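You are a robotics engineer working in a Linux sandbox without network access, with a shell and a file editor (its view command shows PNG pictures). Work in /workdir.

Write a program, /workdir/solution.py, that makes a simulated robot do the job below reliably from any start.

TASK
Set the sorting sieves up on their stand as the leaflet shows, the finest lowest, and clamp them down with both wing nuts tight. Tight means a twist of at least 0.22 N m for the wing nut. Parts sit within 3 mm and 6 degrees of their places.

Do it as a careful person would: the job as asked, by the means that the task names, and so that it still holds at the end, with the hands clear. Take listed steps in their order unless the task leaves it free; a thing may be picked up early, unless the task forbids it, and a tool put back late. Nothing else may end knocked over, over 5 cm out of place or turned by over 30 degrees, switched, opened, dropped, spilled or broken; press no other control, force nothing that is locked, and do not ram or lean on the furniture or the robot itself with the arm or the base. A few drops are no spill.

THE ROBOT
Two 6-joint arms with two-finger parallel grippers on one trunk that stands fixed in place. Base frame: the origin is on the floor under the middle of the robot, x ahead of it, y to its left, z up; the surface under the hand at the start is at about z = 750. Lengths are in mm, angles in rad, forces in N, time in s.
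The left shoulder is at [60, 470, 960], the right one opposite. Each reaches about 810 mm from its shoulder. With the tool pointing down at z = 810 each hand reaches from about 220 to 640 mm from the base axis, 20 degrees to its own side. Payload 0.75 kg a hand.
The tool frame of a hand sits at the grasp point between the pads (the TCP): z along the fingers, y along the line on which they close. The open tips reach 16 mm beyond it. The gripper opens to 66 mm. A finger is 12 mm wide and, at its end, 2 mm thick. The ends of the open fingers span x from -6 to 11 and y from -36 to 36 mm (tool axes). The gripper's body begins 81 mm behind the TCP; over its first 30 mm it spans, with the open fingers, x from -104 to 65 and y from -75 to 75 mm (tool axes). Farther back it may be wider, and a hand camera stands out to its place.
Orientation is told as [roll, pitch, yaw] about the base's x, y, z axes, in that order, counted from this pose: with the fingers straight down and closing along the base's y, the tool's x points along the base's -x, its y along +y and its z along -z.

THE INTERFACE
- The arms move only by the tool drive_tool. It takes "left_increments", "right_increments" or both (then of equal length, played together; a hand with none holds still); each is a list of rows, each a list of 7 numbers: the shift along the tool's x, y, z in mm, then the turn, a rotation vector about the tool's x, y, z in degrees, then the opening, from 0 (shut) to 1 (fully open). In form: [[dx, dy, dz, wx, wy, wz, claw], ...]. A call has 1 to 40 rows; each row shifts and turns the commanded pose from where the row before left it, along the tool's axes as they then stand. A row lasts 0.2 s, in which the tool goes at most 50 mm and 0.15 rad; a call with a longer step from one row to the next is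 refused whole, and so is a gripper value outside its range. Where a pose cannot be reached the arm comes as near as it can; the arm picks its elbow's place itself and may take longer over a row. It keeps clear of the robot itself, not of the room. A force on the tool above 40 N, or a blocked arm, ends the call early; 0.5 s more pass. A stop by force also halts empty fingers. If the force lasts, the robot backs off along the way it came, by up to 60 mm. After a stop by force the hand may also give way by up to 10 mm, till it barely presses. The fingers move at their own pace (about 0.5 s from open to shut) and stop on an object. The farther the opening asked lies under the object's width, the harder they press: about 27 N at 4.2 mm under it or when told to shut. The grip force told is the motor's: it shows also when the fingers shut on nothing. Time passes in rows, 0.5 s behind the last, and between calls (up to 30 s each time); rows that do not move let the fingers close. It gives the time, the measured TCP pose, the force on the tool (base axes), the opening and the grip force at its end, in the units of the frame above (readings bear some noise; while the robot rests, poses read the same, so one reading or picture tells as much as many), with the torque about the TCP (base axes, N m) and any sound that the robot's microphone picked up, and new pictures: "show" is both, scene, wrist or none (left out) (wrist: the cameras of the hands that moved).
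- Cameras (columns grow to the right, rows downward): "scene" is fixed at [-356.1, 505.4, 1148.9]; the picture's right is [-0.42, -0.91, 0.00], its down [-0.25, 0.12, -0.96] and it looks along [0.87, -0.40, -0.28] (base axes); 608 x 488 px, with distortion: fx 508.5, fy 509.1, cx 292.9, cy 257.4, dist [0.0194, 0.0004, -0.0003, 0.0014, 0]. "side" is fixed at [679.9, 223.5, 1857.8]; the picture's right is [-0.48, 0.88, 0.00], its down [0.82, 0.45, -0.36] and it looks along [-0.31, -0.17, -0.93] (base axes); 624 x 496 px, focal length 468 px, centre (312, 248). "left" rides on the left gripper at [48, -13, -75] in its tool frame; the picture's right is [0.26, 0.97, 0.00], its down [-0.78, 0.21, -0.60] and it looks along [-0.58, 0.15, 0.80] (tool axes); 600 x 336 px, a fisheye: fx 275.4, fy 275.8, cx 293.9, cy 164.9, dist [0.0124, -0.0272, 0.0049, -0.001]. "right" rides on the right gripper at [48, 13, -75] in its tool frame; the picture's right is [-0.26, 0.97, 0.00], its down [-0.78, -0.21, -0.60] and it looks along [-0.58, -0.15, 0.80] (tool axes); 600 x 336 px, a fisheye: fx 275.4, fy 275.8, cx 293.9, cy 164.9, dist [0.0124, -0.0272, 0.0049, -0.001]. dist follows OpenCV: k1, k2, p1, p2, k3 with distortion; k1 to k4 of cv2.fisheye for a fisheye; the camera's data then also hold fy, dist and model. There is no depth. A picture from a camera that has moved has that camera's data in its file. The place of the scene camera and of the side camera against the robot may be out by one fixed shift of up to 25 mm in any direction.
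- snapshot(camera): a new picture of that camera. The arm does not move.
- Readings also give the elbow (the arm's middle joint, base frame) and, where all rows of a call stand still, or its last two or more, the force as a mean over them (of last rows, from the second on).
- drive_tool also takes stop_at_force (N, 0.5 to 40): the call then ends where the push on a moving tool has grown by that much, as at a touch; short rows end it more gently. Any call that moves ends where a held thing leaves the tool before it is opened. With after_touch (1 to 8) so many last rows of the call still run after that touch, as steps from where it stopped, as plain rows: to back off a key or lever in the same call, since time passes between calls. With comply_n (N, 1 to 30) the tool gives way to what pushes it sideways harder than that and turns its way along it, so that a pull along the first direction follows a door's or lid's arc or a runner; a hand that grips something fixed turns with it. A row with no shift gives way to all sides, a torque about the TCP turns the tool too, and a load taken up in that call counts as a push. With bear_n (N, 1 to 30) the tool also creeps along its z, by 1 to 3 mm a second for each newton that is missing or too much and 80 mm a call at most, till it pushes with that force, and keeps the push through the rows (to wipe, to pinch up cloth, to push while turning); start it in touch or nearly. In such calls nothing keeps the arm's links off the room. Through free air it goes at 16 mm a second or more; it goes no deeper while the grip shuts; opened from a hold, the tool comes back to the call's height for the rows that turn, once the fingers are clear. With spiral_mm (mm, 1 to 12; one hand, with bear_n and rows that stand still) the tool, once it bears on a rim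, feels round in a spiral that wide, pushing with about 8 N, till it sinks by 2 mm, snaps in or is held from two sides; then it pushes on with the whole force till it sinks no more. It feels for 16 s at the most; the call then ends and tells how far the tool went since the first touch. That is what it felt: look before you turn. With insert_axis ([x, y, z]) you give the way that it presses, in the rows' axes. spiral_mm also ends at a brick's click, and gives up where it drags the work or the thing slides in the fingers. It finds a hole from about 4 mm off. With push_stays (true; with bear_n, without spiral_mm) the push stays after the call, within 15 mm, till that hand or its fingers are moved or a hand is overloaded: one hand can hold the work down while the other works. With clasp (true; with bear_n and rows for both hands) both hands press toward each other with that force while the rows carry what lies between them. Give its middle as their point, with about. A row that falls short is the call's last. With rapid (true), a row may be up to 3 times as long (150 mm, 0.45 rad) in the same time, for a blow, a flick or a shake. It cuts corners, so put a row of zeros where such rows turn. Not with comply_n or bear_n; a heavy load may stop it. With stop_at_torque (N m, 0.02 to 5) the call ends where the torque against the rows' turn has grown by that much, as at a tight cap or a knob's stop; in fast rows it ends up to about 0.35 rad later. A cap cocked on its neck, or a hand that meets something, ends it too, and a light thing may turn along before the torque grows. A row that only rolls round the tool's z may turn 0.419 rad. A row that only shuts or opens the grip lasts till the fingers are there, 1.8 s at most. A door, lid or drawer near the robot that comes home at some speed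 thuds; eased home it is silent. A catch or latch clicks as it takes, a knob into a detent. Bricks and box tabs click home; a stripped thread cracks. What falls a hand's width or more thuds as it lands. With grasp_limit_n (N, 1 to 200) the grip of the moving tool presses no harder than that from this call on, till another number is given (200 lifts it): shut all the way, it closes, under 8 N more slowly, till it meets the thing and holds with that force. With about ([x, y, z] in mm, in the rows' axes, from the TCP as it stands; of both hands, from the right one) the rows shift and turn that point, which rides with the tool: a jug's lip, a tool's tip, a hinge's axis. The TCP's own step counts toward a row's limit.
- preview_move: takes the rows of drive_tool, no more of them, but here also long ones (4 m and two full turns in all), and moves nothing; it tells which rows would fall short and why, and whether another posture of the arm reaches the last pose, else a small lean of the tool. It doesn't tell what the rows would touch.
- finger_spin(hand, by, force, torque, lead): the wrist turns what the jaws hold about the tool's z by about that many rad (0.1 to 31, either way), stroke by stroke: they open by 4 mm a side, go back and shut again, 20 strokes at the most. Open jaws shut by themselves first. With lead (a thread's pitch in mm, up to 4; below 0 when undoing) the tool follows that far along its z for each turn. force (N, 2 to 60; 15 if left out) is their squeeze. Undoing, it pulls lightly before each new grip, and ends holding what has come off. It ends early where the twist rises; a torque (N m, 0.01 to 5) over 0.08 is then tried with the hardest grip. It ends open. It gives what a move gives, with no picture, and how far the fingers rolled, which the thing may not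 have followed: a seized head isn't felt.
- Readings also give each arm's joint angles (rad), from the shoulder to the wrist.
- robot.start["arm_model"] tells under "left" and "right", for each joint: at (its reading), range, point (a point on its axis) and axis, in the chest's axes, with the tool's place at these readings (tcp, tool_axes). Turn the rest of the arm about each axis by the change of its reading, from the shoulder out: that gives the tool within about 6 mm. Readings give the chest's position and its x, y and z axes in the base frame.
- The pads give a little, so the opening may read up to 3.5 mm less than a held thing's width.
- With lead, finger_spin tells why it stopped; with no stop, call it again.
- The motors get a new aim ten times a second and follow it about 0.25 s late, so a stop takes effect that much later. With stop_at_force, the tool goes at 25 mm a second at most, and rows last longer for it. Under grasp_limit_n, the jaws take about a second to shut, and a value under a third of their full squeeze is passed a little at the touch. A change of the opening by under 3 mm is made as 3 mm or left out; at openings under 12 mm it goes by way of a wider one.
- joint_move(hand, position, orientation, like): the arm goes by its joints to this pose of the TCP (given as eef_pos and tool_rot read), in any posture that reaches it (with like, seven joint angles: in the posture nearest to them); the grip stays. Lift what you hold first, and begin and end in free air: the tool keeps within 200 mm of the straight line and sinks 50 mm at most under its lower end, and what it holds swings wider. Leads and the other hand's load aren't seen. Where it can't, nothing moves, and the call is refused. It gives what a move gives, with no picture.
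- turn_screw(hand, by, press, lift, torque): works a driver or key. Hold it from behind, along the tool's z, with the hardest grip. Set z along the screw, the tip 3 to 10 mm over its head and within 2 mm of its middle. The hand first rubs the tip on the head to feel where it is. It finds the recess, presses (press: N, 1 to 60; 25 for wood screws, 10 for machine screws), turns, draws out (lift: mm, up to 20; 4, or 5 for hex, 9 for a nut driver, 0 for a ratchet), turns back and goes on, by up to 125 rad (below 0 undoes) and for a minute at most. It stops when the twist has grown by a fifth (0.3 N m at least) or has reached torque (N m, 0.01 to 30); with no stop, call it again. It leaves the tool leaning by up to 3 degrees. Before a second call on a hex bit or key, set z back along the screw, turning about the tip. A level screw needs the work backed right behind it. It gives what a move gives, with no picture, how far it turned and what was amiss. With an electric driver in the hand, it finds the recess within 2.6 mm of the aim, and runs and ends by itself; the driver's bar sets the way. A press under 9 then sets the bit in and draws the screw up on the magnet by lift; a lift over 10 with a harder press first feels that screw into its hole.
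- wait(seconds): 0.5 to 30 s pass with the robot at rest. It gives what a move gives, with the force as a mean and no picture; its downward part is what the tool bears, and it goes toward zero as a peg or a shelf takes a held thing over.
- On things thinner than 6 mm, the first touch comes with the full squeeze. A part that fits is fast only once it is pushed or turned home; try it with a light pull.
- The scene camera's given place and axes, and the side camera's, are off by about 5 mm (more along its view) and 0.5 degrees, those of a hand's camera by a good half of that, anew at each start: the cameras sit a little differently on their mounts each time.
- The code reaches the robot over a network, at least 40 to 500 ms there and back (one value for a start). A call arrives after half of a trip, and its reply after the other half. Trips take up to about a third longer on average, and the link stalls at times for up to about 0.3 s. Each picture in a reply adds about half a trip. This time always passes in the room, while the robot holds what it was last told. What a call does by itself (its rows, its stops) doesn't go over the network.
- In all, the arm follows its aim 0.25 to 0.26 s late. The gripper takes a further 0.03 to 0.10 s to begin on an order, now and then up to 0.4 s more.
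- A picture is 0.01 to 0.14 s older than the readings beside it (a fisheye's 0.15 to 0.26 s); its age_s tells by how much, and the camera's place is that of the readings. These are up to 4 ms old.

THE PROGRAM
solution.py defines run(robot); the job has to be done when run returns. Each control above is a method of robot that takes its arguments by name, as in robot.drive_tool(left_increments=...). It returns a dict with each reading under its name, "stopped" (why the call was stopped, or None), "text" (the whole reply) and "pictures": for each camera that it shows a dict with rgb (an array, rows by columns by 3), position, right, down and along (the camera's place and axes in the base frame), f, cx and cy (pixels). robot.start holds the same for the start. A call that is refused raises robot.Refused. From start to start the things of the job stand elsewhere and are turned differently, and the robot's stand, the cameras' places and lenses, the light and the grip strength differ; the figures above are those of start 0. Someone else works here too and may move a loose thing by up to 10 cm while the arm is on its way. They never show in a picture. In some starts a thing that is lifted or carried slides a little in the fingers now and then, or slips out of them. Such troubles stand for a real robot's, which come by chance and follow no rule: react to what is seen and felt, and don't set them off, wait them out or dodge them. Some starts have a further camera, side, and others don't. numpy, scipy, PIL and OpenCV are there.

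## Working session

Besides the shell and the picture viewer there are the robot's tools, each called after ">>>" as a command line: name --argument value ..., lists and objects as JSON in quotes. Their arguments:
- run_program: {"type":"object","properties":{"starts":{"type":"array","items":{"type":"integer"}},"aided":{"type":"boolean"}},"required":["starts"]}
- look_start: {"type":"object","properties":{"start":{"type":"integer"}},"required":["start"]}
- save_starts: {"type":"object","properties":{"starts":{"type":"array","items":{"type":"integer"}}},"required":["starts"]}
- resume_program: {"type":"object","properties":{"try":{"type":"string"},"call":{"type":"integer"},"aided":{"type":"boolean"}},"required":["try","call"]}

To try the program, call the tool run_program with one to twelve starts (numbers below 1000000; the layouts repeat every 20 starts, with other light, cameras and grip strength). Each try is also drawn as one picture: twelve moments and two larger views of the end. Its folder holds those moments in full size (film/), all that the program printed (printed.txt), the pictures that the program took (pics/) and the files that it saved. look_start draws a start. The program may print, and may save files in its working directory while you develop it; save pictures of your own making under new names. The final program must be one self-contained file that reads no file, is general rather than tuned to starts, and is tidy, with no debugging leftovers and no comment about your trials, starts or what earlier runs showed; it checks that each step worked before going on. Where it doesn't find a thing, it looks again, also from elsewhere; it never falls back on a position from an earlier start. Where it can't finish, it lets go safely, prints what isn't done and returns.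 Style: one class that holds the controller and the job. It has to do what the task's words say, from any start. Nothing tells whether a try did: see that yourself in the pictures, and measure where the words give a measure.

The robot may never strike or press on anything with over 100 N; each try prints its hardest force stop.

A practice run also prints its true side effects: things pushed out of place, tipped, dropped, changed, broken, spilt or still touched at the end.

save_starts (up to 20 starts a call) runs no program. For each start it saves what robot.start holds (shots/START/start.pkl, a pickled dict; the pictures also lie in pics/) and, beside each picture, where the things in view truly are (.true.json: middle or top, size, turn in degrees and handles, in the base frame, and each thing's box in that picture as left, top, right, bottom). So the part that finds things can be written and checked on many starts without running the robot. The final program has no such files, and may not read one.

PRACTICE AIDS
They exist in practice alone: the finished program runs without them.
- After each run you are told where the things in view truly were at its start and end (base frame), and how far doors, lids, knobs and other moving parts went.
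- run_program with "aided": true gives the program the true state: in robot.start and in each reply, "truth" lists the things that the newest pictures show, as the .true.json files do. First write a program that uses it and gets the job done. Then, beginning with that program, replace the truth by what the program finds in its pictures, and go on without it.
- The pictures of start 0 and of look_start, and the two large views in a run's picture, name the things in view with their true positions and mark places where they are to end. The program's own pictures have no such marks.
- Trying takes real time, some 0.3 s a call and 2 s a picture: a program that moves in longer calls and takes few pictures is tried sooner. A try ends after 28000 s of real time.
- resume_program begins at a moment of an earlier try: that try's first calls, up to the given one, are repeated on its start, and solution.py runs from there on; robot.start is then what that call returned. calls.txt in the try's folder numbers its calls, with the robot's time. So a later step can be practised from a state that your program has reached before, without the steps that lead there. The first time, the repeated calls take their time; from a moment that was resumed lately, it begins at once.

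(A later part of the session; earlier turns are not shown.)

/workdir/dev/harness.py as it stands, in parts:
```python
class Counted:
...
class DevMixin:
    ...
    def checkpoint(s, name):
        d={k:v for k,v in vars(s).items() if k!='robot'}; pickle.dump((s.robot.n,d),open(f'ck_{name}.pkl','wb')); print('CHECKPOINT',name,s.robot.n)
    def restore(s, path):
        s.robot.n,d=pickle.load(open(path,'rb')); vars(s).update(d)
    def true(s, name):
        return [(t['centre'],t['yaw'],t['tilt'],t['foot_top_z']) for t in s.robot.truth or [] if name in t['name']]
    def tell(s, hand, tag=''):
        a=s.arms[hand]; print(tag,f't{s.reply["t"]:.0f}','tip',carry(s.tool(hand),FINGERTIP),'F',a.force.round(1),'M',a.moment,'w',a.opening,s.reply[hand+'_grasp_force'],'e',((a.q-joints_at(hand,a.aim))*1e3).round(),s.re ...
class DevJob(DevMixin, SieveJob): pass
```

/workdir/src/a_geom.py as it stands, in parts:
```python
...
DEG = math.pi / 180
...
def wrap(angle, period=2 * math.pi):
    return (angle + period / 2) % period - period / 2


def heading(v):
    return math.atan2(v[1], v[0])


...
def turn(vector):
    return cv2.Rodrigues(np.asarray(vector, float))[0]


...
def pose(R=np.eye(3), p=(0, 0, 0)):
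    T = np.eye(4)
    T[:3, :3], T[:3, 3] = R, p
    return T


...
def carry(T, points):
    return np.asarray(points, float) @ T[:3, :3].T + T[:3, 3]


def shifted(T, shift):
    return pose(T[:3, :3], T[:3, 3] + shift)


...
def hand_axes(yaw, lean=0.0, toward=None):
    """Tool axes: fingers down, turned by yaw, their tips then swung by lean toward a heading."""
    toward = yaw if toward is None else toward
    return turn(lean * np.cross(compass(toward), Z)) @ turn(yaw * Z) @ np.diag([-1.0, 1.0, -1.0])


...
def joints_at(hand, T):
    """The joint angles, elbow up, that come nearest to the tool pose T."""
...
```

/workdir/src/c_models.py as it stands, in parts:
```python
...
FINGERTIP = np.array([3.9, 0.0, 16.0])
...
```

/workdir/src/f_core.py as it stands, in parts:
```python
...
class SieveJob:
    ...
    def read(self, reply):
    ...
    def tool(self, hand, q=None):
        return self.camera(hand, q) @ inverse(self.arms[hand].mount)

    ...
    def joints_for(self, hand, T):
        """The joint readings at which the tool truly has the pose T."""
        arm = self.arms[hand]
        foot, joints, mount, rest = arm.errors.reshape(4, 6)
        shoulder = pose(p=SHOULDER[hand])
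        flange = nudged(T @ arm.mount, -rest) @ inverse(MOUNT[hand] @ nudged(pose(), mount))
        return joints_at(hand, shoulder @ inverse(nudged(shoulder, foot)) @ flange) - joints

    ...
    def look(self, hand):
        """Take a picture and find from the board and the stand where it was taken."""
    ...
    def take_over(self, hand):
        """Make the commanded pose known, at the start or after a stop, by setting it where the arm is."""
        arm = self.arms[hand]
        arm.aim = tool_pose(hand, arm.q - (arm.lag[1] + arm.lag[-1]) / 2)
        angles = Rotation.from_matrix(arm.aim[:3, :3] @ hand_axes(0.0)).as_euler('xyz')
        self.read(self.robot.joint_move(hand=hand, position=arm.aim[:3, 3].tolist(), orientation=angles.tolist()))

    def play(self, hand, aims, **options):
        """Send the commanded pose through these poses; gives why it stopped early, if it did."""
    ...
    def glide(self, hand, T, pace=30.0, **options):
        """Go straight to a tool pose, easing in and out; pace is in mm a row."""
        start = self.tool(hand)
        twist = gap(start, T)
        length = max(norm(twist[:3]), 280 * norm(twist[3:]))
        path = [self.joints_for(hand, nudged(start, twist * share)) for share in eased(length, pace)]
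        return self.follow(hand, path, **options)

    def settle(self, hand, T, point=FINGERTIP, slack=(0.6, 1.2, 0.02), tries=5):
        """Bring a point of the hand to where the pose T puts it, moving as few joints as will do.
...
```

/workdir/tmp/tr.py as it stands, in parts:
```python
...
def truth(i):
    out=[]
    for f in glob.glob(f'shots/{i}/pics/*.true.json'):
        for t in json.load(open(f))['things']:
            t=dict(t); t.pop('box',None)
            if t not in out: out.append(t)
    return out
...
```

```bash
cd /workdir && cat dev/build.sh dev/tools.py dev/harness.py dev/e4.py dev/show.py dev/lib.py
```

```text
#!/bin/bash
# build.sh EXPERIMENT : dev build
cd /workdir
( echo "import os; os.environ['OMP_NUM_THREADS']=os.environ['OPENBLAS_NUM_THREADS']='1'"; cat src/*.py dev/tools.py dev/harness.py "$@" ) > solution.py; python3 -m py_compile solution.py
import pickle, time, sys, copy, json, glob, traceback
sys.path.insert(0,'/workdir/dev')
from mont import mont
np.set_printoptions(precision=2, suppress=True, linewidth=200)
cv2.setNumThreads(1)
MM=np.array([1,1,1,1e3,1e3,1e3])
def overlay(view, shown, things, s=2, crop=None):
    im=cv2.resize(np.ascontiguousarray(np.clip(view.rgb,0,255).astype(np.uint8)[:,:,::-1]),None,fx=s,fy=s,interpolation=cv2.INTER_CUBIC)
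    for e in all_edges([(view,t) for t in shown],things):
        off,tr=nearest_edge(scan(e,4),1.2)
        for (u,v),o,t in zip(e.pixels,off,tr):
            cv2.circle(im,(int(((u+.5)*s-.5)*16),int(((v+.5)*s-.5)*16)),16,(0,255,0) if abs(o)<1.2 and t>.2 else (0,0,255),-1,cv2.LINE_AA,4)
    if crop is not None:
        p,r=crop; u,v=project(view,np.asarray(p,float)); im=cv2.getRectSubPix(im,(int(2*r*s),int(2*r*s)),(float(u*s),float(v*s)))
    return im
def from_truth(t):
    n=t['name']; c=np.array(t['centre']); low=t['foot_top_z'][0]; yaw=t['yaw']*DEG
    paints={'catch pan':'grey','fine sieve':'green','medium sieve':'yellow','coarse sieve':'blue'}
    if n in paints: p,a=sieve(paints[n]),0
    elif n=='sieve lid': p,a=LID,0
    elif n=='clamp yoke': p,a=YOKE,yaw+90*DEG
    elif n=='wing nut': p,a=NUT,yaw
    elif n=='sieve board': p,a,low=BOARD,yaw+90*DEG,759
    elif n=='sieve stand': p,a=STAND,yaw+90*DEG
    else: return None
    return Record(name=n,pieces=p,T=pose(turn(a*Z),(c[0],c[1],low)),truth=t)
def truth_at(i):
    out=[]
    for f in glob.glob(f'/workdir/shots/{i%20}/pics/*.true.json'):
        for t in json.load(open(f))['things']:
            t=dict(t); t.pop('box',None)
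            if t not in out: out.append(t)
    return out
def true_things(i):
    T=[x for x in map(from_truth,truth_at(i)) if x]
    return sorted(T,key=lambda t:{'sieve board':0,'sieve stand':1}.get(t.name,2))
class Counted:
    def __init__(s, robot, n=0):
        s._r=robot; s.n=n; s.start=robot.start; s.Refused=robot.Refused; s.truth=robot.start.get('truth'); s.last=robot.start
    def __getattr__(s, k):
        f=getattr(s._r,k)
        def g(**kw):
            s.n+=1; r=f(**kw); s.last=r
            if r.get('truth'): s.truth=r['truth']
            for key in r:
                if 'sound' in key or 'heard' in key: print('   SOUND',key,r[key])
            return r
        return g
class DevMixin:
    nview=0
    def keep(s, view, tag=''):
        s.nview+=1; import os; os.makedirs('v',exist_ok=True)
        v=Record(**vars(view)); v.rgb=np.clip(view.rgb,0,255).astype(np.uint8)
        pickle.dump(dict(view=v,things=s.things,arms=s.arms,truth=s.robot.truth,tools={h:s.tool(h) for h in HANDS},tag=tag,call=s.robot.n),open(f'v/{s.nview:03d}.pkl','wb'))
    def look(s, hand, *a, **k):
        T0=s.camera(hand); v=super().look(hand,*a,**k); s.keep(v,sys._getframe(1).f_code.co_name)
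        print(f'   look#{s.nview} c{s.robot.n} t{s.reply["t"]:.0f} {hand} {sys._getframe(1).f_code.co_name} {v.fit.share:.2f}/{v.fit.count}',(gap(T0,v.T)*MM).round(1))
        return v
    def checkpoint(s, name):
        d={k:v for k,v in vars(s).items() if k!='robot'}; pickle.dump((s.robot.n,d),open(f'ck_{name}.pkl','wb')); print('CHECKPOINT',name,s.robot.n)
    def restore(s, path):
        s.robot.n,d=pickle.load(open(path,'rb')); vars(s).update(d)
    def true(s, name):
        return [(t['centre'],t['yaw'],t['tilt'],t['foot_top_z']) for t in s.robot.truth or [] if name in t['name']]
    def tell(s, hand, tag=''):
        a=s.arms[hand]; print(tag,f't{s.reply["t"]:.0f}','tip',carry(s.tool(hand),FINGERTIP),'F',a.force.round(1),'M',a.moment,'w',a.opening,s.reply[hand+'_grasp_force'],'e',((a.q-joints_at(hand,a.aim))*1e3).round(),s.reply['stopped'] or '')
class DevJob(DevMixin, SieveJob): pass
def at_tip(R,p): return pose(R,np.asarray(p,float)-R@FINGERTIP)
def eye_at(j,h,R,target,dist):
    d=unit(np.array([-0.33,0.14*SIDE[h],0.93])); return pose(R,np.asarray(target,float)-R@(j.arms[h].mount[:3,3]+dist*d))
def run(robot):
    j=DevJob(Counted(robot)); j.things=true_things(19); j.board,j.stand=j.anchors=j.things[:2]
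    for h in HANDS: j.take_over(h)
    for h in HANDS:
        s=SIDE[h]; views=[]
        for p,R in (((310,s*170,1030),hand_axes(0,0)),((350,s*170-20,950),hand_axes(-s*70*DEG,15*DEG,-s*45*DEG)),((390,s*140-20,940),hand_axes(s*30*DEG,25*DEG,-s*50*DEG))):
            j.glide(h,pose(R,p)); views.append(j.look(h))
        j.find_fingers(h,views); print(gap(MOUNT[h],j.arms[h].mount)*MM)
    rod=carry(j.stand.T,[0,-58,158])
    j.glide('left',shifted(j.tool('left'),80*Z))
    j.glide('left',eye_at(j,'left',hand_axes(-70*DEG,45*DEG),rod,185)); j.look('left')
    nut=[t for t in j.things if t.name=='wing nut' and t.truth['tilt']==0][0]; h='right'
    G=at_tip(hand_axes(0,35*DEG),carry(nut.T,[0,0,14]))@pose(p=6*Z)
    j.arms[h].claw=50/66
    j.glide(h,shifted(G,[-60,-20,120])); j.glide(h,shifted(G,[-20,0,45])); v=j.look(h)
    T0=nut.T; f=fit_pose(nut,spread([1.5,1.5,.1],[.002,.002,.05]),[(v,nut)],j.things); print('nut',gap(T0,nut.T)*MM,f.share,f.count)
    j.glide(h,G); n=j.robot.n; print('settled',j.settle(h,G),j.robot.n-n,gap(j.tool(h),G)*MM); j.look(h)
    j.fingers(h,0); j.tell(h,'shut'); j.look(h); grip=inverse(j.tool(h))@nut.T
    j.glide(h,shifted(G,[-30,0,190])); j.tell(h,'lifted')
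    N=pose(turn(90*DEG*Z)@T0[:3,:3],rod)
    j.glide(h,shifted(N,20*Z)@inverse(grip))
    for z in (6,2):
        G=shifted(N,z*Z)@inverse(grip); n=j.robot.n
        if z==6: j.glide(h,G)
        print('settled',j.settle(h,G,grip[:3,3]),j.robot.n-n,gap(j.tool(h),G)*MM)
        nut.T=T0=j.tool(h)@grip; vs=[j.look(k) for k in HANDS]
        f=fit_pose(nut,spread(1.5,.05),[(v,nut) for v in vs],j.things); print('nut',gap(T0,nut.T)*MM,f.share,f.count,j.true('wing'))
        grip=inverse(j.tool(h))@nut.T
    j.checkpoint('above')
    def peck(off,up=2.5,down=2.5):
        a=j.arms[h]; here=j.tool(h)@grip; J=jacobian(h,a.q,here[:3,3])[:3,[1,3,4]]; path=[]
        for z in (up,up,up/2,0,-down/2,-down):
            q=a.q.copy(); q[[1,3,4]]+=np.linalg.solve(J,rod+[*off,z]-here[:3,3]); path.append(q)
        j.follow(h,path,learn=False); nut.T=j.tool(h)@grip
        print('peck',off,nut.T[:3,3]-rod,a.force,j.reply['stopped'] or ''); return nut.T[:3,3]-rod
    off=np.zeros(2)
    for k in range(24):
        e=peck(off); off=off-0.3*e[:2]
        if k>14 and norm(e[:2])<.5: break
    [j.look(k) for k in HANDS]; print(j.true('wing'))
    j.grip=grip; j.checkpoint('pressed')
    j.fingers(h,50); j.tell(h,'open'); j.robot.wait(seconds=1)
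    [j.look(k) for k in HANDS]; print(j.true('wing'))
    j.checkpoint('open')
# show.py RUN "[idx]" cols scale [crop: thing-name-or-tip radius] [raw]
exec(open('/workdir/dev/lib.py').read())
run=glob.glob('/workdir/runs/'+sys.argv[1]+'*')[0]; ims=[]; sc=float(sys.argv[4])
for i in eval(sys.argv[2]):
    if not os.path.exists(f'{run}/v/{i:03d}.pkl'): continue
    d=pickle.load(open(f'{run}/v/{i:03d}.pkl','rb')); v=d['view']; v.rgb=v.rgb.astype(np.float32); crop=None
    if len(sys.argv)>6:
        w=sys.argv[5]
        p=carry(d['tools'][w],FINGERTIP) if w in HANDS else eval(w) if w[0]=='[' else carry([t for t in d['things'] if w.rstrip('01') in t.name][int(w[-1]) if w[-1] in '01' else 0].T,[0,0,8])
        crop=(p,int(sys.argv[6]))
    shown=[] if 'raw' in sys.argv else list(d['things'])
    if 'palm' in sys.argv:
        o=OTHER[v.hand]; shown=[Record(pieces=p,T=T) for p,T in hand_solids(o,d['tools'][o],d['arms'][o].opening)]; v.hands=v.hands[:2]; d['things']=shown
    im=overlay(v,shown,d['things'],sc,crop); cv2.putText(im,f"{i} {v.hand} {d['tag']}",(5,15),0,0.5,(0,255,255),1); ims.append(im)
mont(ims,int(sys.argv[3]),'/workdir/tmp/m.png')
import os
os.environ['OMP_NUM_THREADS']=os.environ['OPENBLAS_NUM_THREADS']='1'
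import glob,sys,pickle,time,json
for _f in sorted(glob.glob('/workdir/src/*.py')): exec(compile(open(_f).read(),_f,'exec'))
exec(compile(open('/workdir/dev/tools.py').read(),'/workdir/dev/tools.py','exec'))
```

```bash
cd /workdir && cat > dev/e7.py <<'EOF'
def at_tip(R,p): return pose(R,np.asarray(p,float)-R@FINGERTIP)
def run(robot):
    j=DevJob(Counted(robot)); j.restore('/workdir/runs/009_start19/ck_open.pkl'); h='right'
    rod=carry(j.stand.T,[0,-58,158])
    j.glide(h,shifted(j.tool(h),30*Z))
    G=at_tip(hand_axes(90*DEG,0),rod+[0,0,3])
    print(j.joints_for(h,G))
    j.glide(h,shifted(G,30*Z)); j.look(h); j.glide(h,G); print(j.settle(h,G)); j.look(h); j.look('left'); print(j.true('wing'))
    G=pose(G[:3,:3],rod+[0,0,3+16]); print(j.settle(h,G))
    j.checkpoint('vert')
    for by in (3.14,6.28,12.56):
        r=j.robot.finger_spin(hand=h,by=by,lead=1.0); print(r['text']); j.read(r); j.look('left'); print(j.true('wing'))
EOF
dev/build.sh dev/e7.py
```

```text
(no output)
```

>>> resume_program --try "009_start19" --call 62 --aided true

```text
start 19: the program ran to its end; ended at 227 s after 18 calls; force stops 0; side effects: sv base is still touched; sv nut0 is still touched; picture: runs/010_start19/film.png
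truly, at the start (base frame, mm): catch pan middle [480.0, -275.0, 776.0], turned -90.0 degrees; fine sieve middle [375.0, 125.0, 776.0], turned -65.0 degrees; medium sieve middle [335.0, -161.0, 776.0], turned 87.0 degrees; coarse sieve middle [480.0, 235.0, 776.0], turned -15.0 degrees; sieve lid middle [329.0, 253.0, 774.0], turned 100.0 degrees; clamp yoke middle [360.0, -20.0, 764.0], turned -90.0 degrees; wing nut middle [485.0, -160.0, 768.0], turned -90.0 degrees; wing nut middle [393.0, -245.0, 766.0], turned 58.0 degrees; sieve board middle [425.0, -20.0, 754.0], turned -90.0 degrees; sieve stand middle [475.0, -20.0, 838.0], turned -90.0 degrees; cord lock barrel middle [595.0, 61.0, 758.0], turned 119.0 degrees; cord lock plunger middle [583.0, 120.0, 754.0], turned 10.0 degrees; cord lock barrel middle [602.0, 87.0, 758.0], turned -33.0 degrees; cord lock plunger middle [584.0, 142.0, 754.0], turned -132.0 degrees; cord lock barrel middle [608.0, 45.0, 758.0], turned 121.0 degrees; cord lock barrel middle [616.0, 69.0, 758.0], turned 16.0 degrees
truly, at the end (base frame, mm): catch pan middle [480.0, -275.0, 776.0], turned -90.0 degrees; fine sieve middle [375.0, 125.0, 776.0], turned -65.0 degrees; medium sieve middle [335.0, -161.0, 776.0], turned 87.0 degrees; coarse sieve middle [480.0, 235.0, 776.0], turned -15.0 degrees; sieve lid middle [329.0, 253.0, 774.0], turned 100.0 degrees; clamp yoke middle [360.0, -20.0, 764.0], turned -90.0 degrees; wing nut middle [480.0, -80.0, 919.0], turned -117.0 degrees; wing nut middle [394.0, -243.0, 766.0], turned 59.0 degrees; sieve stand middle [478.0, -22.0, 838.0], turned -88.0 degrees; sieve board middle [425.0, -20.0, 754.0], turned -90.0 degrees; cord lock plunger middle [585.0, 46.0, 754.0], turned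 -74.0 degrees; cord lock plunger middle [577.0, 62.0, 754.0], turned -98.0 degrees; cord lock barrel middle [608.0, 45.0, 758.0], turned 121.0 degrees; cord lock barrel middle [595.0, 61.0, 758.0], turned 119.0 degrees; cord lock plunger middle [585.0, 75.0, 754.0], turned -100.0 degrees; cord lock barrel middle [631.0, 54.0, 758.0], turned 121.0 degrees
-0.061]
right_ft_force: [11.6, 10.3, 3.5]
right_mean force: [7.9, 7.0, 4.13]
right_moment: [-0.29, 0.1, -0.07]
right_grip_width: 5.8
right_grasp_force: 32.7
right_joint angles: [0.742, 0.892, 0.0, 0.693, 0.03, 1.538, 0.801]
right_elbow: [260.0, -286.8, 1101.8]
chest position: [-0.1, -0.0, 959.8]
chest axes: [[1.0, 0.0, 0.0001], [0.0, 1.0, 0.0], [-0.0001, 0.0, 1.0]]
fingers rolled: 0.367
strokes: 2
stopped: the grip shut on nothing
   look#22 c76 t159 left run 0.74/82 [-0.1  0.1  0.   0.2  0.1 -0.2]
[([479.0, -79.0, 919.0], -4.0, 0, [910.0, 928.0]), ([394.0, -243.0, 766.0], 59.0, 90, [754.0, 779.0])]
t: 206.1
left_eef_pos: [451.4, 0.1, 978.6]
left_tool_rot: [-0.147, -0.791, -1.047]
left_ft_force: [-1.1, -0.7, 0.6]
left_moment: [-0.02, 0.05, 0.05]
left_grip_width: 66.0
left_grasp_force: 0.0
left_joint angles: [0.766, 0.482, 0.0, 1.361, 0.592, 0.646, -0.702]
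left_elbow: [198.0, 337.0, 1198.0]
right_eef_pos: [478.8, -78.1, 893.0]
right_tool_rot: [-0.035, 0.024, -2.321]
right_ft_force: [-11.5, -9.4, -0.7]
right_moment: [0.01, -0.31, 0.05]
right_grip_width: 5.8
right_grasp_force: 16.3
right_joint angles: [0.74, 0.88, 0.0, 0.733, 0.037, 1.506, 3.058]
right_elbow: [259.1, -289.2, 1104.9]
chest position: [0.1, -0.0, 959.8]
chest axes: [[1.0, 0.0, -0.0001], [0.0, 1.0, 0.0], [0.0001, 0.0, 1.0]]
fingers rolled: 0.838
strokes: 5
stopped: the arm has no room for the strokes
   look#23 c78 t206 left run 0.69/74 [-0.   0.2  0.   0.  -0.1 -0.1]
[([480.0, -80.0, 919.0], -117.0, 0, [909.0, 928.0]), ([394.0, -243.0, 766.0], 59.0, 90, [754.0, 779.0])]
t: 227.2
left_eef_pos: [451.4, 0.1, 978.6]
left_tool_rot: [-0.147, -0.792, -1.049]
left_ft_force: [0.2, 0.4, 0.0]
left_moment: [-0.02, 0.03, 0.04]
left_grip_width: 66.0
left_grasp_force: 0.1
left_joint angles: [0.766, 0.482, 0.0, 1.361, 0.592, 0.646, -0.702]
left_elbow: [198.0, 337.0, 1198.0]
right_eef_pos: [479.3, -78.0, 888.8]
right_tool_rot: [-0.044, 0.026, -2.327]
right_ft_force: [-5.9, -3.3, -0.6]
right_moment: [-0.05, -0.31, 0.05]
right_grip_width: 5.8
right_grasp_force: 16.4
right_joint angles: [0.737, 0.881, 0.0, 0.745, 0.045, 1.492, 3.06]
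right_elbow: [260.0, -288.8, 1104.9]
chest position: [-0.0, -0.0, 959.8]
chest axes: [[1.0, 0.0, 0.0], [0.0, 1.0, 0.0], [0.0, 0.0, 1.0]]
fingers rolled: 0.052
strokes: 3
stopped: the arm has no room for the strokes
   look#24 c80 t227 left run 0.69/64 [ 0.   0.1  0.   0.1 -0.2  0.1]
[([480.0, -80.0, 919.0], -117.0, 0, [909.0, 928.0]), ([394.0, -243.0, 766.0], 59.0, 90, [754.0, 779.0])]
```

```bash
cd /workdir && grep -v -E "^(left_|chest|right_elbow|right_tool_rot)" runs/010_start19/printed.txt | head -50; cat runs/010_start19/calls.txt | tail -20 | cut -c1-150
```

```text
[ 0.76  0.92  0.5   0.02  1.71 -0.84]
   look#19 c65 t94 right run 0.90/418 [-2.  -0.4 -1.7 -3.6  1.8  0.2]
True
   look#20 c68 t96 right run 0.88/402 [ 0.9  0.8  0.7  1.4  1.7 -0.8]
   look#21 c69 t96 left run 0.84/105 [ 0.2  0.1  0.1  0.2 -0.5  0.4]
[([475.0, -78.0, 919.0], 0.0, 0, [910.0, 928.0]), ([394.0, -243.0, 766.0], 59.0, 90, [754.0, 779.0])]
False
CHECKPOINT vert 74
t: 159.2
right_eef_pos: [480.0, -77.4, 897.7]
right_ft_force: [11.6, 10.3, 3.5]
right_mean force: [7.9, 7.0, 4.13]
right_moment: [-0.29, 0.1, -0.07]
right_grip_width: 5.8
right_grasp_force: 32.7
right_joint angles: [0.742, 0.892, 0.0, 0.693, 0.03, 1.538, 0.801]
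fingers rolled: 0.367
strokes: 2
stopped: the grip shut on nothing
   look#22 c76 t159 left run 0.74/82 [-0.1  0.1  0.   0.2  0.1 -0.2]
[([479.0, -79.0, 919.0], -4.0, 0, [910.0, 928.0]), ([394.0, -243.0, 766.0], 59.0, 90, [754.0, 779.0])]
t: 206.1
right_eef_pos: [478.8, -78.1, 893.0]
right_ft_force: [-11.5, -9.4, -0.7]
right_moment: [0.01, -0.31, 0.05]
right_grip_width: 5.8
right_grasp_force: 16.3
right_joint angles: [0.74, 0.88, 0.0, 0.733, 0.037, 1.506, 3.058]
fingers rolled: 0.838
strokes: 5
stopped: the arm has no room for the strokes
   look#23 c78 t206 left run 0.69/74 [-0.   0.2  0.   0.  -0.1 -0.1]
[([480.0, -80.0, 919.0], -117.0, 0, [909.0, 928.0]), ([394.0, -243.0, 766.0], 59.0, 90, [754.0, 779.0])]
t: 227.2
right_eef_pos: [479.3, -78.0, 888.8]
right_ft_force: [-5.9, -3.3, -0.6]
right_moment: [-0.05, -0.31, 0.05]
right_grip_width: 5.8
right_grasp_force: 16.4
right_joint angles: [0.737, 0.881, 0.0, 0.745, 0.045, 1.492, 3.06]
fingers rolled: 0.052
strokes: 3
stopped: the arm has no room for the strokes
   look#24 c80 t227 left run 0.69/64 [ 0.   0.1  0.   0.1 -0.2  0.1]
[([480.0, -80.0, 919.0], -117.0, 0, [909.0, 928.0]), ([394.0, -243.0, 766.0], 59.0, 90, [754.0, 779.0])]
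61 89.5 s snapshot
62 89.7 s snapshot
63 91.2 s drive_tool
64 93.8 s drive_tool
65 93.8 s snapshot
66 95.6 s drive_tool
67 96.4 s drive_tool
68 96.5 s snapshot
69 96.7 s snapshot
70 97.7 s drive_tool
71 98.4 s drive_tool
72 99.2 s drive_tool
73 100.0 s drive_tool
74 100.9 s drive_tool
75 159.2 s finger_spin
76 159.3 s snapshot
77 206.1 s finger_spin
78 206.2 s snapshot
79 227.2 s finger_spin
80 227.3 s snapshot
```

```bash
cd /workdir && python3 dev/show.py 010 "[21,22,23,24]" 4 2 "[475,-78,915]" 90 raw
```

```text
(no output)
```

View /workdir/tmp/m.png

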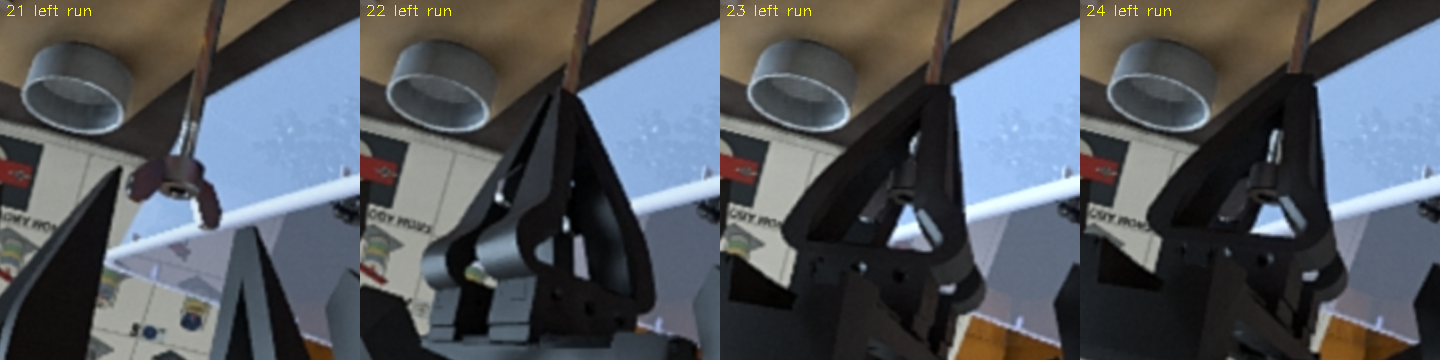

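```bash
cd /workdir && cat > dev/e7.py <<'EOF'
def at_tip(R,p): return pose(R,np.asarray(p,float)-R@FINGERTIP)
def run(robot):
    j=DevJob(Counted(robot)); j.restore('/workdir/runs/009_start19/ck_open.pkl'); h='right'; a=j.arms[h]
    rod=carry(j.stand.T,[0,-58,158])
    j.glide(h,shifted(j.tool(h),30*Z))
    j.glide('left',j.tool('left')@pose(p=-40*Z)); j.look('left')
    R=hand_axes(45*DEG,25*DEG); foot=910.
    AX=np.array([0,0,16.])
    def at(z): return pose(R,np.r_[rod[:2],z]-R@AX)
    a.claw=23/66
    j.glide(h,at(foot+32)); j.look(h)
    def roll(to,**o):
        q=joints_at(h,a.aim); return j.play(h,[a.aim@pose(turn(Z*(to-q[5])*(k+1)/16)) for k in range(16)],**o)
    def with_roll(T):
        q=j.joints_for(h,T); return T@pose(turn(Z*(a.q[5]-q[5])))
    for k in range(4):
        roll(-2.9)
        G=with_roll(at(foot+24)); print(j.settle(h,G,AX,(1,1.5,.05),3))
        G=with_roll(at(foot+9)); j.glide(h,G); print(j.settle(h,G,AX,(1,1.5,.05),3)); j.tell(h,'in'); print(carry(j.tool(h),AX)-rod)
        j.look('left'); print(j.true('wing')[0],j.true('stand'))
        roll(0); j.tell(h,'half')
        if k==0: j.look('left'); print(j.true('wing')[0])
        roll(2.9); j.tell(h,'rolled'); print(carry(j.tool(h),AX)-rod)
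        j.look('left'); print(j.true('wing')[0],j.true('stand'))
        j.glide(h,with_roll(at(foot+30)))
        foot-=1
EOF
dev/build.sh dev/e7.py
```

```text
(no output)
```

>>> resume_program --try "009_start19" --call 62 --aided true

```text
start 19: the program ran to its end; ended at 170 s after 54 calls; force stops 0; side effects: none; picture: runs/011_start19/film.png
truly, at the start (base frame, mm): catch pan middle [480.0, -275.0, 776.0], turned -90.0 degrees; fine sieve middle [375.0, 125.0, 776.0], turned -65.0 degrees; medium sieve middle [335.0, -161.0, 776.0], turned 87.0 degrees; coarse sieve middle [480.0, 235.0, 776.0], turned -15.0 degrees; sieve lid middle [329.0, 253.0, 774.0], turned 100.0 degrees; clamp yoke middle [360.0, -20.0, 764.0], turned -90.0 degrees; wing nut middle [485.0, -160.0, 768.0], turned -90.0 degrees; wing nut middle [393.0, -245.0, 766.0], turned 58.0 degrees; sieve board middle [425.0, -20.0, 754.0], turned -90.0 degrees; sieve stand middle [475.0, -20.0, 838.0], turned -90.0 degrees; cord lock barrel middle [595.0, 61.0, 758.0], turned 119.0 degrees; cord lock plunger middle [583.0, 120.0, 754.0], turned 10.0 degrees; cord lock barrel middle [602.0, 87.0, 758.0], turned -33.0 degrees; cord lock plunger middle [584.0, 142.0, 754.0], turned -132.0 degrees; cord lock barrel middle [608.0, 45.0, 758.0], turned 121.0 degrees; cord lock barrel middle [616.0, 69.0, 758.0], turned 16.0 degrees
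truly, at the end (base frame, mm): catch pan middle [480.0, -275.0, 776.0], turned -90.0 degrees; fine sieve middle [375.0, 125.0, 776.0], turned -65.0 degrees; medium sieve middle [335.0, -161.0, 776.0], turned 87.0 degrees; coarse sieve middle [480.0, 235.0, 776.0], turned -15.0 degrees; sieve lid middle [329.0, 253.0, 774.0], turned 100.0 degrees; clamp yoke middle [360.0, -20.0, 764.0], turned -90.0 degrees; wing nut middle [485.0, -101.0, 918.0], turned 45.0 degrees; wing nut middle [394.0, -243.0, 766.0], turned 59.0 degrees; sieve stand middle [508.0, -47.0, 838.0], turned -113.0 degrees; sieve board middle [425.0, -20.0, 754.0], turned -90.0 degrees; cord lock plunger middle [585.0, 46.0, 754.0], turned -74.0 degrees; cord lock plunger middle [577.0, 62.0, 754.0], turned -98.0 degrees; cord lock barrel middle [608.0, 45.0, 758.0], turned 121.0 degrees; cord lock barrel middle [595.0, 61.0, 758.0], turned 119.0 degrees; cord lock plunger middle [585.0, 75.0, 754.0], turned -100.0 degrees; cord lock barrel middle [616.0, 69.0, 758.0], turned 16.0 degrees
.   4.  12. -18.] 
[ 0.42 -2.54  6.02]
   look#23 c77 t112 left run 0.91/98 [ 0.   0.1 -0.   0.4  0.   0.1]
([475.0, -78.0, 919.0], -82.0, 0, [910.0, 928.0]) [([475.0, -20.0, 838.0], -90.0, 0, [759.0, 917.0])]
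True
False
in t122 tip [480.   -75.64 926.6 ] F [-3.8 -3.5 10.5] M [-0.01  0.1  -0.07] w 22.7 0.0 e [ -3. -19.   2.   5.   3.   2.] 
[1.72 0.93 8.05]
   look#24 c86 t122 left run 0.91/97 [-0.1 -0.1 -0.  -0.3  0.4 -0.2]
([475.0, -78.0, 919.0], -90.0, 0, [909.0, 928.0]) [([475.0, -20.0, 838.0], -90.0, 0, [759.0, 917.0])]
half t126 tip [472.81 -82.57 908.37] F [ 0.3 -0.2  2.1] M [-0.08  0.12  0.08] w 22.8 0.0 e [ -5.   4.   5.   5.  13. -13.] 
rolled t130 tip [477.21 -68.1  916.33] F [5.6 5.3 3.3] M [-0.22 -0.1   0.27] w 23.2 0.9 e [  7.   4.  -4.   6. -10. -24.] 
[ 0.26  6.94 -2.29]
   look#25 c89 t130 left run 0.54/87 [-0.  0.  0. -0. -0.  0.]
([486.0, -90.0, 919.0], 148.0, 0, [909.0, 928.0]) [([495.0, -33.0, 838.0], -99.0, 0, [759.0, 918.0])]
False
False
in t141 tip [480.22 -75.34 922.5 ] F [-1.2 -2.5 10.5] M [-0.2   0.    0.04] w 22.7 0.0 e [ -0. -15.   1.  -3.  -3.  -5.] 
[2.   1.14 3.91]
   look#26 c99 t141 left run 0.60/92 [ 0.1  0.1 -0.   0.4  0.3 -0.3]
([486.0, -90.0, 919.0], 148.0, 0, [909.0, 928.0]) [([495.0, -33.0, 838.0], -99.0, 0, [759.0, 917.0])]
half t145 tip [479.45 -76.95 916.15] F [4.1 3.8 5.3] M [-0.11 -0.23  0.28] w 23.0 0.5 e [ -4.   0. -11.  -1. -12. -28.] 
rolled t149 tip [499.07 -96.78 921.59] F [ 2.3 -7.3  8.4] M [ 0.01 -0.03  0.09] w 21.8 0.1 e [-51. -12.  -3. -11.   4. -14.] 
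[ 21.98 -21.65   2.98]
   look#27 c102 t149 left run 0.59/94 [-0.   0.   0.   0.1 -0.3  0.1]
([479.0, -98.0, 920.0], 79.0, 3, [910.0, 930.0]) [([505.0, -46.0, 840.0], -113.0, 3, [759.0, 922.0])]
False
False
in t160 tip [483.46 -77.79 929.09] F [-10.  -11.2  21.5] M [-0.22 -0.37 -0.15] w 22.8 0.1 e [ -7. -52.  -8.  -9.  -3.  -3.] 
[ 5.19 -1.21 10.51]
   look#28 c112 t160 left run 0.60/93 [-0.1  0.1  0.   0.  -0.1 -0.1]
([491.0, -100.0, 919.0], 82.0, 2, [910.0, 929.0]) [([511.0, -47.0, 838.0], -113.0, 2, [757.0, 920.0])]
half t165 tip [477.34 -91.39 890.12] F [ 0.8 -4.2  1.5] M [ 0.06 -0.07  0.11] w 23.4 1.9 e [-21.   3.   4.  -7.   4. -16.] 
rolled t168 tip [470.81 -67.38 899.26] F [1.9 5.  6.2] M [-0.2  -0.1   0.35] w 22.8 0.1 e [ 14.   1.  -8.   7.  -4. -27.] 
[ -6.28   7.7  -19.27]
   look#29 c115 t168 left run 0.62/61 [ 0.  -0.   0.  -0.1 -0.3 -0.1]
([484.0, -104.0, 919.0], 43.0, 1, [909.0, 928.0]) [([507.0, -49.0, 840.0], -113.0, 1, [759.0, 921.0])]
```

```bash
cd /workdir && head -18 runs/011_start19/printed.txt; python3 dev/show.py 011 "[21,22,23,24,25,26]" 3 3 "[475,-78,920]" 70 raw
```

```text
   look#19 c65 t93 left run 0.87/100 [-0.  -0.1  0.1 -0.1 -0.6  0.2]
   look#20 c67 t96 right run 0.89/267 [-0.4  0.9 -0.1 -0.9 -2.8  1.9]
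True
True
in t104 tip [478.04 -76.28 920.81] F [ 9.3  9.5 -1.2] M [-0.14  0.07  0.01] w 22.8 0.1 e [ 4. 29. -0.  4. 13. -9.] 
[-0.23  0.24  2.27]
   look#21 c73 t104 left run 0.91/96 [ 0.   0.  -0.   0.3 -0.   0.4]
([475.0, -78.0, 919.0], 0.0, 0, [910.0, 928.0]) [([475.0, -20.0, 838.0], -90.0, 0, [759.0, 917.0])]
half t108 tip [474.97 -83.78 921.86] F [ 0.1 -0.2 -1.3] M [ 0.1  -0.07  0.1 ] w 22.9 0.3 e [ -3.  18.   6.   2.  13. -14.] 
   look#22 c75 t108 left run 0.89/98 [ 0.   0.  -0.   0.1 -0.1  0.2]
([475.0, -78.0, 919.0], -80.0, 0, [910.0, 928.0])
rolled t112 tip [477.38 -77.59 924.64] F [ 1.3  1.5 -0.1] M [-0.1  -0.01  0.15] w 23.0 0.4 e [  0.  18.   7.   4.  12. -18.] 
[ 0.42 -2.54  6.02]
   look#23 c77 t112 left run 0.91/98 [ 0.   0.1 -0.   0.4  0.   0.1]
([475.0, -78.0, 919.0], -82.0, 0, [910.0, 928.0]) [([475.0, -20.0, 838.0], -90.0, 0, [759.0, 917.0])]
True
False
in t122 tip [480.   -75.64 926.6 ] F [-3.8 -3.5 10.5] M [-0.01  0.1  -0.07] w 22.7 0.0 e [ -3. -19.   2.   5.   3.   2.] 
```

View /workdir/tmp/m.png

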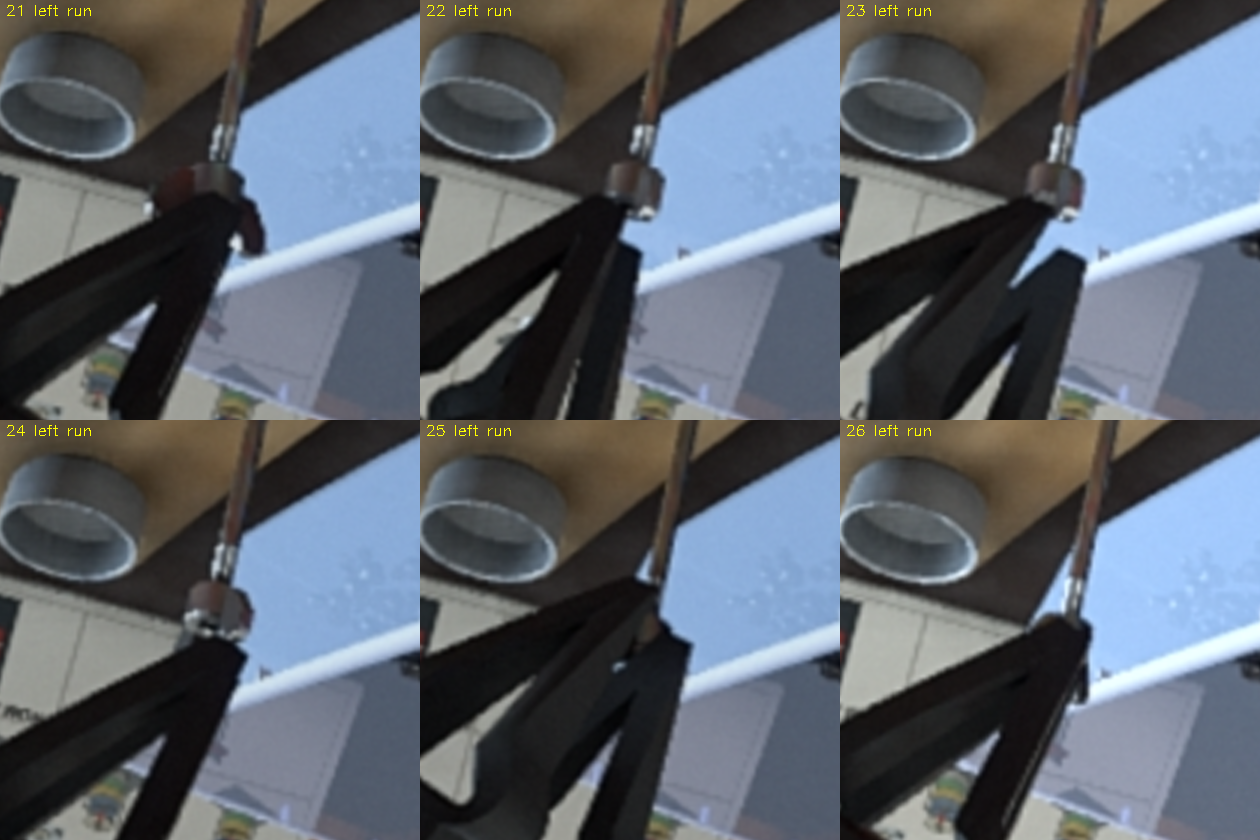

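```bash
cd /workdir && cat > dev/e7.py <<'EOF'
def at_tip(R,p): return pose(R,np.asarray(p,float)-R@FINGERTIP)
def run(robot):
    j=DevJob(Counted(robot)); j.restore('/workdir/runs/009_start19/ck_open.pkl'); h='right'; a=j.arms[h]
    rod=carry(j.stand.T,[0,-58,158])
    j.glide(h,shifted(j.tool(h),30*Z))
    j.glide('left',j.tool('left')@pose(p=-40*Z)); j.look('left')
    R=hand_axes(45*DEG,12*DEG); foot=910.
    AX=np.array([0,0,16.])
    def at(z): return pose(R,np.r_[rod[:2],z]-R@AX)
    a.claw=23/66
    j.glide(h,at(foot+32)); j.look(h)
    def roll(to,n=16,**o):
        q=joints_at(h,a.aim); return j.play(h,[a.aim@pose(turn(Z*(to-q[5])*(k+1)/n)) for k in range(n)],**o)
    def with_roll(T):
        q=j.joints_for(h,T); return T@pose(turn(Z*(a.q[5]-q[5])))
    for k in range(5):
        w=j.true('wing')[0][1]*DEG
        roll(-2.9); 
        d=wrap(heading(j.tool(h)[:3,1])-w-90*DEG,math.pi); d=d+math.pi if d<-.5 else max(d,0)
        roll(-2.9+d,6)
        G=with_roll(at(foot+24)); j.settle(h,G,AX,(1,1.5,.05),3)
        G=with_roll(at(foot+8)); j.glide(h,G); j.take_over(h); j.tell(h,'in'); print(carry(j.tool(h),AX)-rod)
        for to in np.arange(-2.9+d,2.91,.5 if k<2 else 1)[1:]:
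            roll(to,2 if k<2 else 4); print(f'roll {to:.1f} y {heading(j.tool(h)[:3,1])/DEG:.0f}',carry(j.tool(h),AX)-rod,a.moment[2],round((a.q-joints_at(h,a.aim))[5]*1e3),j.true('wing')[0],j.true('stand')[0][:2])
        j.glide(h,with_roll(at(foot+30)))
        j.look('left'); print(j.true('wing')[0],j.true('stand'))
        foot=j.true('wing')[0][3][0]
        if abs(j.true('stand')[0][1]+90)>3: break
    print(j.robot.truth[0]); print(list(j.reply))
EOF
dev/build.sh dev/e7.py
```

```text
(no output)
```

>>> resume_program --try "009_start19" --call 62 --aided true

```text
start 19: the program ran to its end; ended at 185 s after 75 calls; force stops 0; side effects: none; picture: runs/012_start19/film.png
truly, at the start (base frame, mm): catch pan middle [480.0, -275.0, 776.0], turned -90.0 degrees; fine sieve middle [375.0, 125.0, 776.0], turned -65.0 degrees; medium sieve middle [335.0, -161.0, 776.0], turned 87.0 degrees; coarse sieve middle [480.0, 235.0, 776.0], turned -15.0 degrees; sieve lid middle [329.0, 253.0, 774.0], turned 100.0 degrees; clamp yoke middle [360.0, -20.0, 764.0], turned -90.0 degrees; wing nut middle [485.0, -160.0, 768.0], turned -90.0 degrees; wing nut middle [393.0, -245.0, 766.0], turned 58.0 degrees; sieve board middle [425.0, -20.0, 754.0], turned -90.0 degrees; sieve stand middle [475.0, -20.0, 838.0], turned -90.0 degrees; cord lock barrel middle [595.0, 61.0, 758.0], turned 119.0 degrees; cord lock plunger middle [583.0, 120.0, 754.0], turned 10.0 degrees; cord lock barrel middle [602.0, 87.0, 758.0], turned -33.0 degrees; cord lock plunger middle [584.0, 142.0, 754.0], turned -132.0 degrees; cord lock barrel middle [608.0, 45.0, 758.0], turned 121.0 degrees; cord lock barrel middle [616.0, 69.0, 758.0], turned 16.0 degrees
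truly, at the end (base frame, mm): catch pan middle [480.0, -275.0, 776.0], turned -90.0 degrees; fine sieve middle [375.0, 125.0, 776.0], turned -65.0 degrees; medium sieve middle [335.0, -161.0, 776.0], turned 87.0 degrees; coarse sieve middle [480.0, 235.0, 776.0], turned -15.0 degrees; sieve lid middle [329.0, 253.0, 774.0], turned 100.0 degrees; clamp yoke middle [360.0, -20.0, 764.0], turned -90.0 degrees; wing nut middle [475.0, -78.0, 917.0], turned 135.0 degrees; wing nut middle [394.0, -243.0, 766.0], turned 59.0 degrees; sieve stand middle [475.0, -20.0, 838.0], turned -90.0 degrees; sieve board middle [425.0, -20.0, 754.0], turned -90.0 degrees; cord lock plunger middle [585.0, 46.0, 754.0], turned -74.0 degrees; cord lock plunger middle [577.0, 62.0, 754.0], turned -98.0 degrees; cord lock barrel middle [608.0, 45.0, 758.0], turned 121.0 degrees; cord lock barrel middle [595.0, 61.0, 758.0], turned 119.0 degrees; cord lock plunger middle [585.0, 75.0, 754.0], turned -100.0 degrees; cord lock barrel middle [616.0, 69.0, 758.0], turned 16.0 degrees
.0, 927.0]) ([475.0, -20.0, 838.0], -90.0)
roll 2.9 y -34 [-1.41  0.28 -4.67] 0.16 -11 ([475.0, -78.0, 917.0], 103.0, 0, [908.0, 927.0]) ([475.0, -20.0, 838.0], -90.0)
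   look#23 c114 t153 left run 0.87/93 [ 0.   0.1  0.   0.2 -0.4  0.2]
([475.0, -78.0, 917.0], 101.0, 0, [908.0, 927.0]) [([475.0, -20.0, 838.0], -90.0, 0, [759.0, 917.0])]
in t162 tip [475.3  -81.91 911.7 ] F [8.5 7.8 0.1] M [-0.11  0.11 -0.04] w 22.8 0.0 e [ 1. 24. 12. -1. -8. -1.] 
[-0.56 -0.13 -4.86]
roll -0.0 y 134 [-0.08 -3.09 -4.7 ] 0.1 -5 ([475.0, -78.0, 917.0], 88.0, 0, [908.0, 927.0]) ([475.0, -20.0, 838.0], -90.0)
roll 1.0 y 78 [-1.68 -3.18 -4.94] 0.15 -15 ([475.0, -78.0, 917.0], 46.0, 0, [908.0, 927.0]) ([475.0, -20.0, 838.0], -90.0)
roll 2.0 y 20 [-5.08  1.29 -4.48] 0.13 -14 ([475.0, -78.0, 917.0], -3.0, 0, [908.0, 926.0]) ([475.0, -20.0, 838.0], -90.0)
   look#24 c125 t168 left run 0.89/93 [-0.1 -0.  -0.  -0.   0.3 -0.3]
([475.0, -78.0, 917.0], -4.0, 0, [908.0, 926.0]) [([475.0, -20.0, 838.0], -90.0, 0, [759.0, 917.0])]
in t177 tip [478.45 -79.97 913.03] F [-0.9 -0.6 -1.8] M [0.11 0.02 0.03] w 22.8 0.0 e [-1. 24.  8. -0.  2.  0.] 
[-0.41 -1.78 -4.5 ]
roll -1.4 y -150 [-1.36  2.68 -3.99] 0.11 -13 ([475.0, -78.0, 917.0], -16.0, 0, [908.0, 926.0]) ([475.0, -20.0, 838.0], -90.0)
roll -0.4 y 153 [-0.77  0.01 -3.81] 0.15 -13 ([475.0, -78.0, 917.0], -84.0, 0, [908.0, 926.0]) ([475.0, -20.0, 838.0], -90.0)
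roll 0.6 y 96 [ 0.8  -3.83 -4.13] 0.13 -16 ([475.0, -78.0, 917.0], -116.0, 0, [907.0, 926.0]) ([475.0, -20.0, 838.0], -90.0)
roll 1.6 y 38 [-1.94 -1.44 -4.38] 0.11 -12 ([476.0, -78.0, 917.0], -174.0, 0, [907.0, 926.0]) ([475.0, -20.0, 838.0], -90.0)
roll 2.6 y -19 [-3.57  4.31 -3.2 ] 0.15 -19 ([475.0, -78.0, 917.0], 136.0, 0, [907.0, 926.0]) ([475.0, -20.0, 838.0], -90.0)
   look#25 c137 t185 left run 0.88/92 [-0.1 -0.1  0.1 -0.3  0.   0. ]
([475.0, -78.0, 917.0], 135.0, 0, [907.0, 926.0]) [([475.0, -20.0, 838.0], -90.0, 0, [759.0, 917.0])]
{'name': 'catch pan', 'centre': [480.0, -275.0, 776.0], 'size': [77.0, 77.0, 34.0], 'yaw': -90.0, 'tilt': 0, 'foot_top_z': [759.0, 793.0]}
['stopped', 'text', 't', 'left_eef_pos', 'left_tool_rot', 'left_ft_force', 'left_moment', 'left_grip_width', 'left_grasp_force', 'left_joint angles', 'left_elbow', 'right_eef_pos', 'right_tool_rot', 'right_ft_force', 'right_moment', 'right_grip_width', 'right_grasp_force', 'right_joint angles', 'right_elbow', "right joints allow a turn about the tool's z of", 'chest position', 'chest axes', 'truth', 'pictures']
```

```bash
cd /workdir && head -36 runs/012_start19/printed.txt | sed 's/(\[475.0, -20.0, 838.0\], -90.0)//'
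```

```text
   look#19 c65 t93 left run 0.88/100 [ 0.  -0.1  0.1  0.2 -0.3  0.1]
   look#20 c67 t96 right run 0.83/368 [-0.1  0.6 -0.3  0.1 -2.1  0.2]
in t105 tip [478.5  -77.04 917.35] F [-3.9 -5.3 -1.6] M [0.1  0.01 0.01] w 22.8 0.2 e [-1. 15. 12. -0.  0. -3.] 
[-0.36  0.95 -0.23]
roll -1.9 y -117 [-0.49  0.22 -0.36] 0.11 -14 ([475.0, -78.0, 919.0], 0.0, 0, [910.0, 928.0]) 
roll -1.4 y -147 [-1.32  2.94  0.08] 0.15 -12 ([475.0, -78.0, 919.0], -7.0, 0, [910.0, 928.0]) 
roll -0.9 y -175 [-0.24  4.05  0.34] 0.12 -17 ([475.0, -78.0, 919.0], -35.0, 0, [910.0, 928.0]) 
roll -0.4 y 156 [1.27 3.81 1.69] 0.12 -10 ([475.0, -78.0, 919.0], -65.0, 0, [910.0, 928.0]) 
roll 0.1 y 128 [2.79 3.28 3.1 ] 0.11 -10 ([475.0, -78.0, 919.0], -93.0, 0, [909.0, 928.0]) 
roll 0.6 y 100 [ 3.78 -0.05  3.26] 0.15 -16 ([475.0, -78.0, 919.0], -118.0, 0, [909.0, 928.0]) 
roll 1.1 y 71 [ 3.19 -1.16  3.11] 0.12 -12 ([475.0, -78.0, 919.0], -145.0, 0, [909.0, 928.0]) 
roll 1.6 y 41 [ 3.57 -2.68  2.46] 0.14 -9 ([475.0, -78.0, 919.0], -176.0, 0, [909.0, 928.0]) 
roll 2.1 y 12 [ 3.09 -3.46  1.59] 0.14 -16 ([475.0, -78.0, 919.0], 149.0, 0, [909.0, 928.0]) 
roll 2.6 y -16 [ 1.7  -1.64  1.22] 0.17 -16 ([475.0, -78.0, 918.0], 111.0, 0, [909.0, 928.0]) 
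   look#21 c85 t117 left run 0.88/99 [-0.  -0.  -0.   0.1 -0.2  0.1]
([475.0, -78.0, 918.0], 109.0, 0, [909.0, 928.0]) [([475.0, -20.0, 838.0], -90.0, 0, [759.0, 917.0])]
in t127 tip [478.01 -79.46 917.27] F [5.9 6.3 0.3] M [-0.1  0.1  0. ] w 22.8 0.0 e [ 1. 20. 13. -2. -6.  2.] 
[1.68 2.19 0.64]
roll -0.7 y 171 [1.06 1.07 0.49] 0.08 -9 ([475.0, -78.0, 918.0], 109.0, 0, [909.0, 928.0]) 
roll -0.2 y 143 [3.08 0.84 0.89] 0.14 -19 ([475.0, -78.0, 918.0], 104.0, 0, [909.0, 928.0]) 
roll 0.3 y 114 [ 3.08 -1.19  0.79] 0.14 -11 ([475.0, -78.0, 918.0], 76.0, 0, [909.0, 928.0]) 
roll 0.8 y 86 [ 2.96 -1.74  0.64] 0.16 -15 ([475.0, -78.0, 918.0], 50.0, 0, [909.0, 928.0]) 
roll 1.3 y 57 [ 1.8  -2.59  0.37] 0.14 -12 ([475.0, -78.0, 918.0], 19.0, 0, [909.0, 928.0]) 
roll 1.8 y 28 [ 3.37 -3.2   0.32] 0.15 -15 ([475.0, -78.0, 918.0], -11.0, 0, [909.0, 927.0]) 
roll 2.3 y -1 [ 2.17 -4.23 -0.62] 0.14 -12 ([475.0, -78.0, 918.0], -42.0, 0, [909.0, 927.0]) 
roll 2.8 y -30 [-0.38 -1.33 -0.78] 0.15 -12 ([475.0, -78.0, 918.0], -76.0, 0, [909.0, 927.0]) 
   look#22 c102 t136 left run 0.88/96 [ 0.1  0.1 -0.   0.2 -0.   0.3]
([475.0, -78.0, 918.0], -76.0, 0, [909.0, 927.0]) [([475.0, -20.0, 838.0], -90.0, 0, [759.0, 917.0])]
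in t146 tip [475.64 -83.45 910.79] F [-4.2 -4.  -2.9] M [ 0.13 -0.03  0.02] w 22.8 0.1 e [ 0. 23. 12. -2.  2. -1.] 
[-0.43 -1.71 -5.85]
roll -0.1 y 138 [ 1.99 -1.25 -4.6 ] 0.15 -16 ([475.0, -78.0, 918.0], -85.0, 0, [909.0, 927.0]) 
roll 0.9 y 81 [-0.3  -2.39 -5.11] 0.15 -14 ([475.0, -78.0, 918.0], -138.0, 0, [908.0, 927.0]) 
roll 1.9 y 23 [-2.6   0.11 -5.14] 0.18 -13 ([475.0, -78.0, 918.0], 165.0, 0, [908.0, 927.0]) 
roll 2.9 y -34 [-1.41  0.28 -4.67] 0.16 -11 ([475.0, -78.0, 917.0], 103.0, 0, [908.0, 927.0]) 
   look#23 c114 t153 left run 0.87/93 [ 0.   0.1  0.   0.2 -0.4  0.2]
([475.0, -78.0, 917.0], 101.0, 0, [908.0, 927.0]) [([475.0, -20.0, 838.0], -90.0, 0, [759.0, 917.0])]
```

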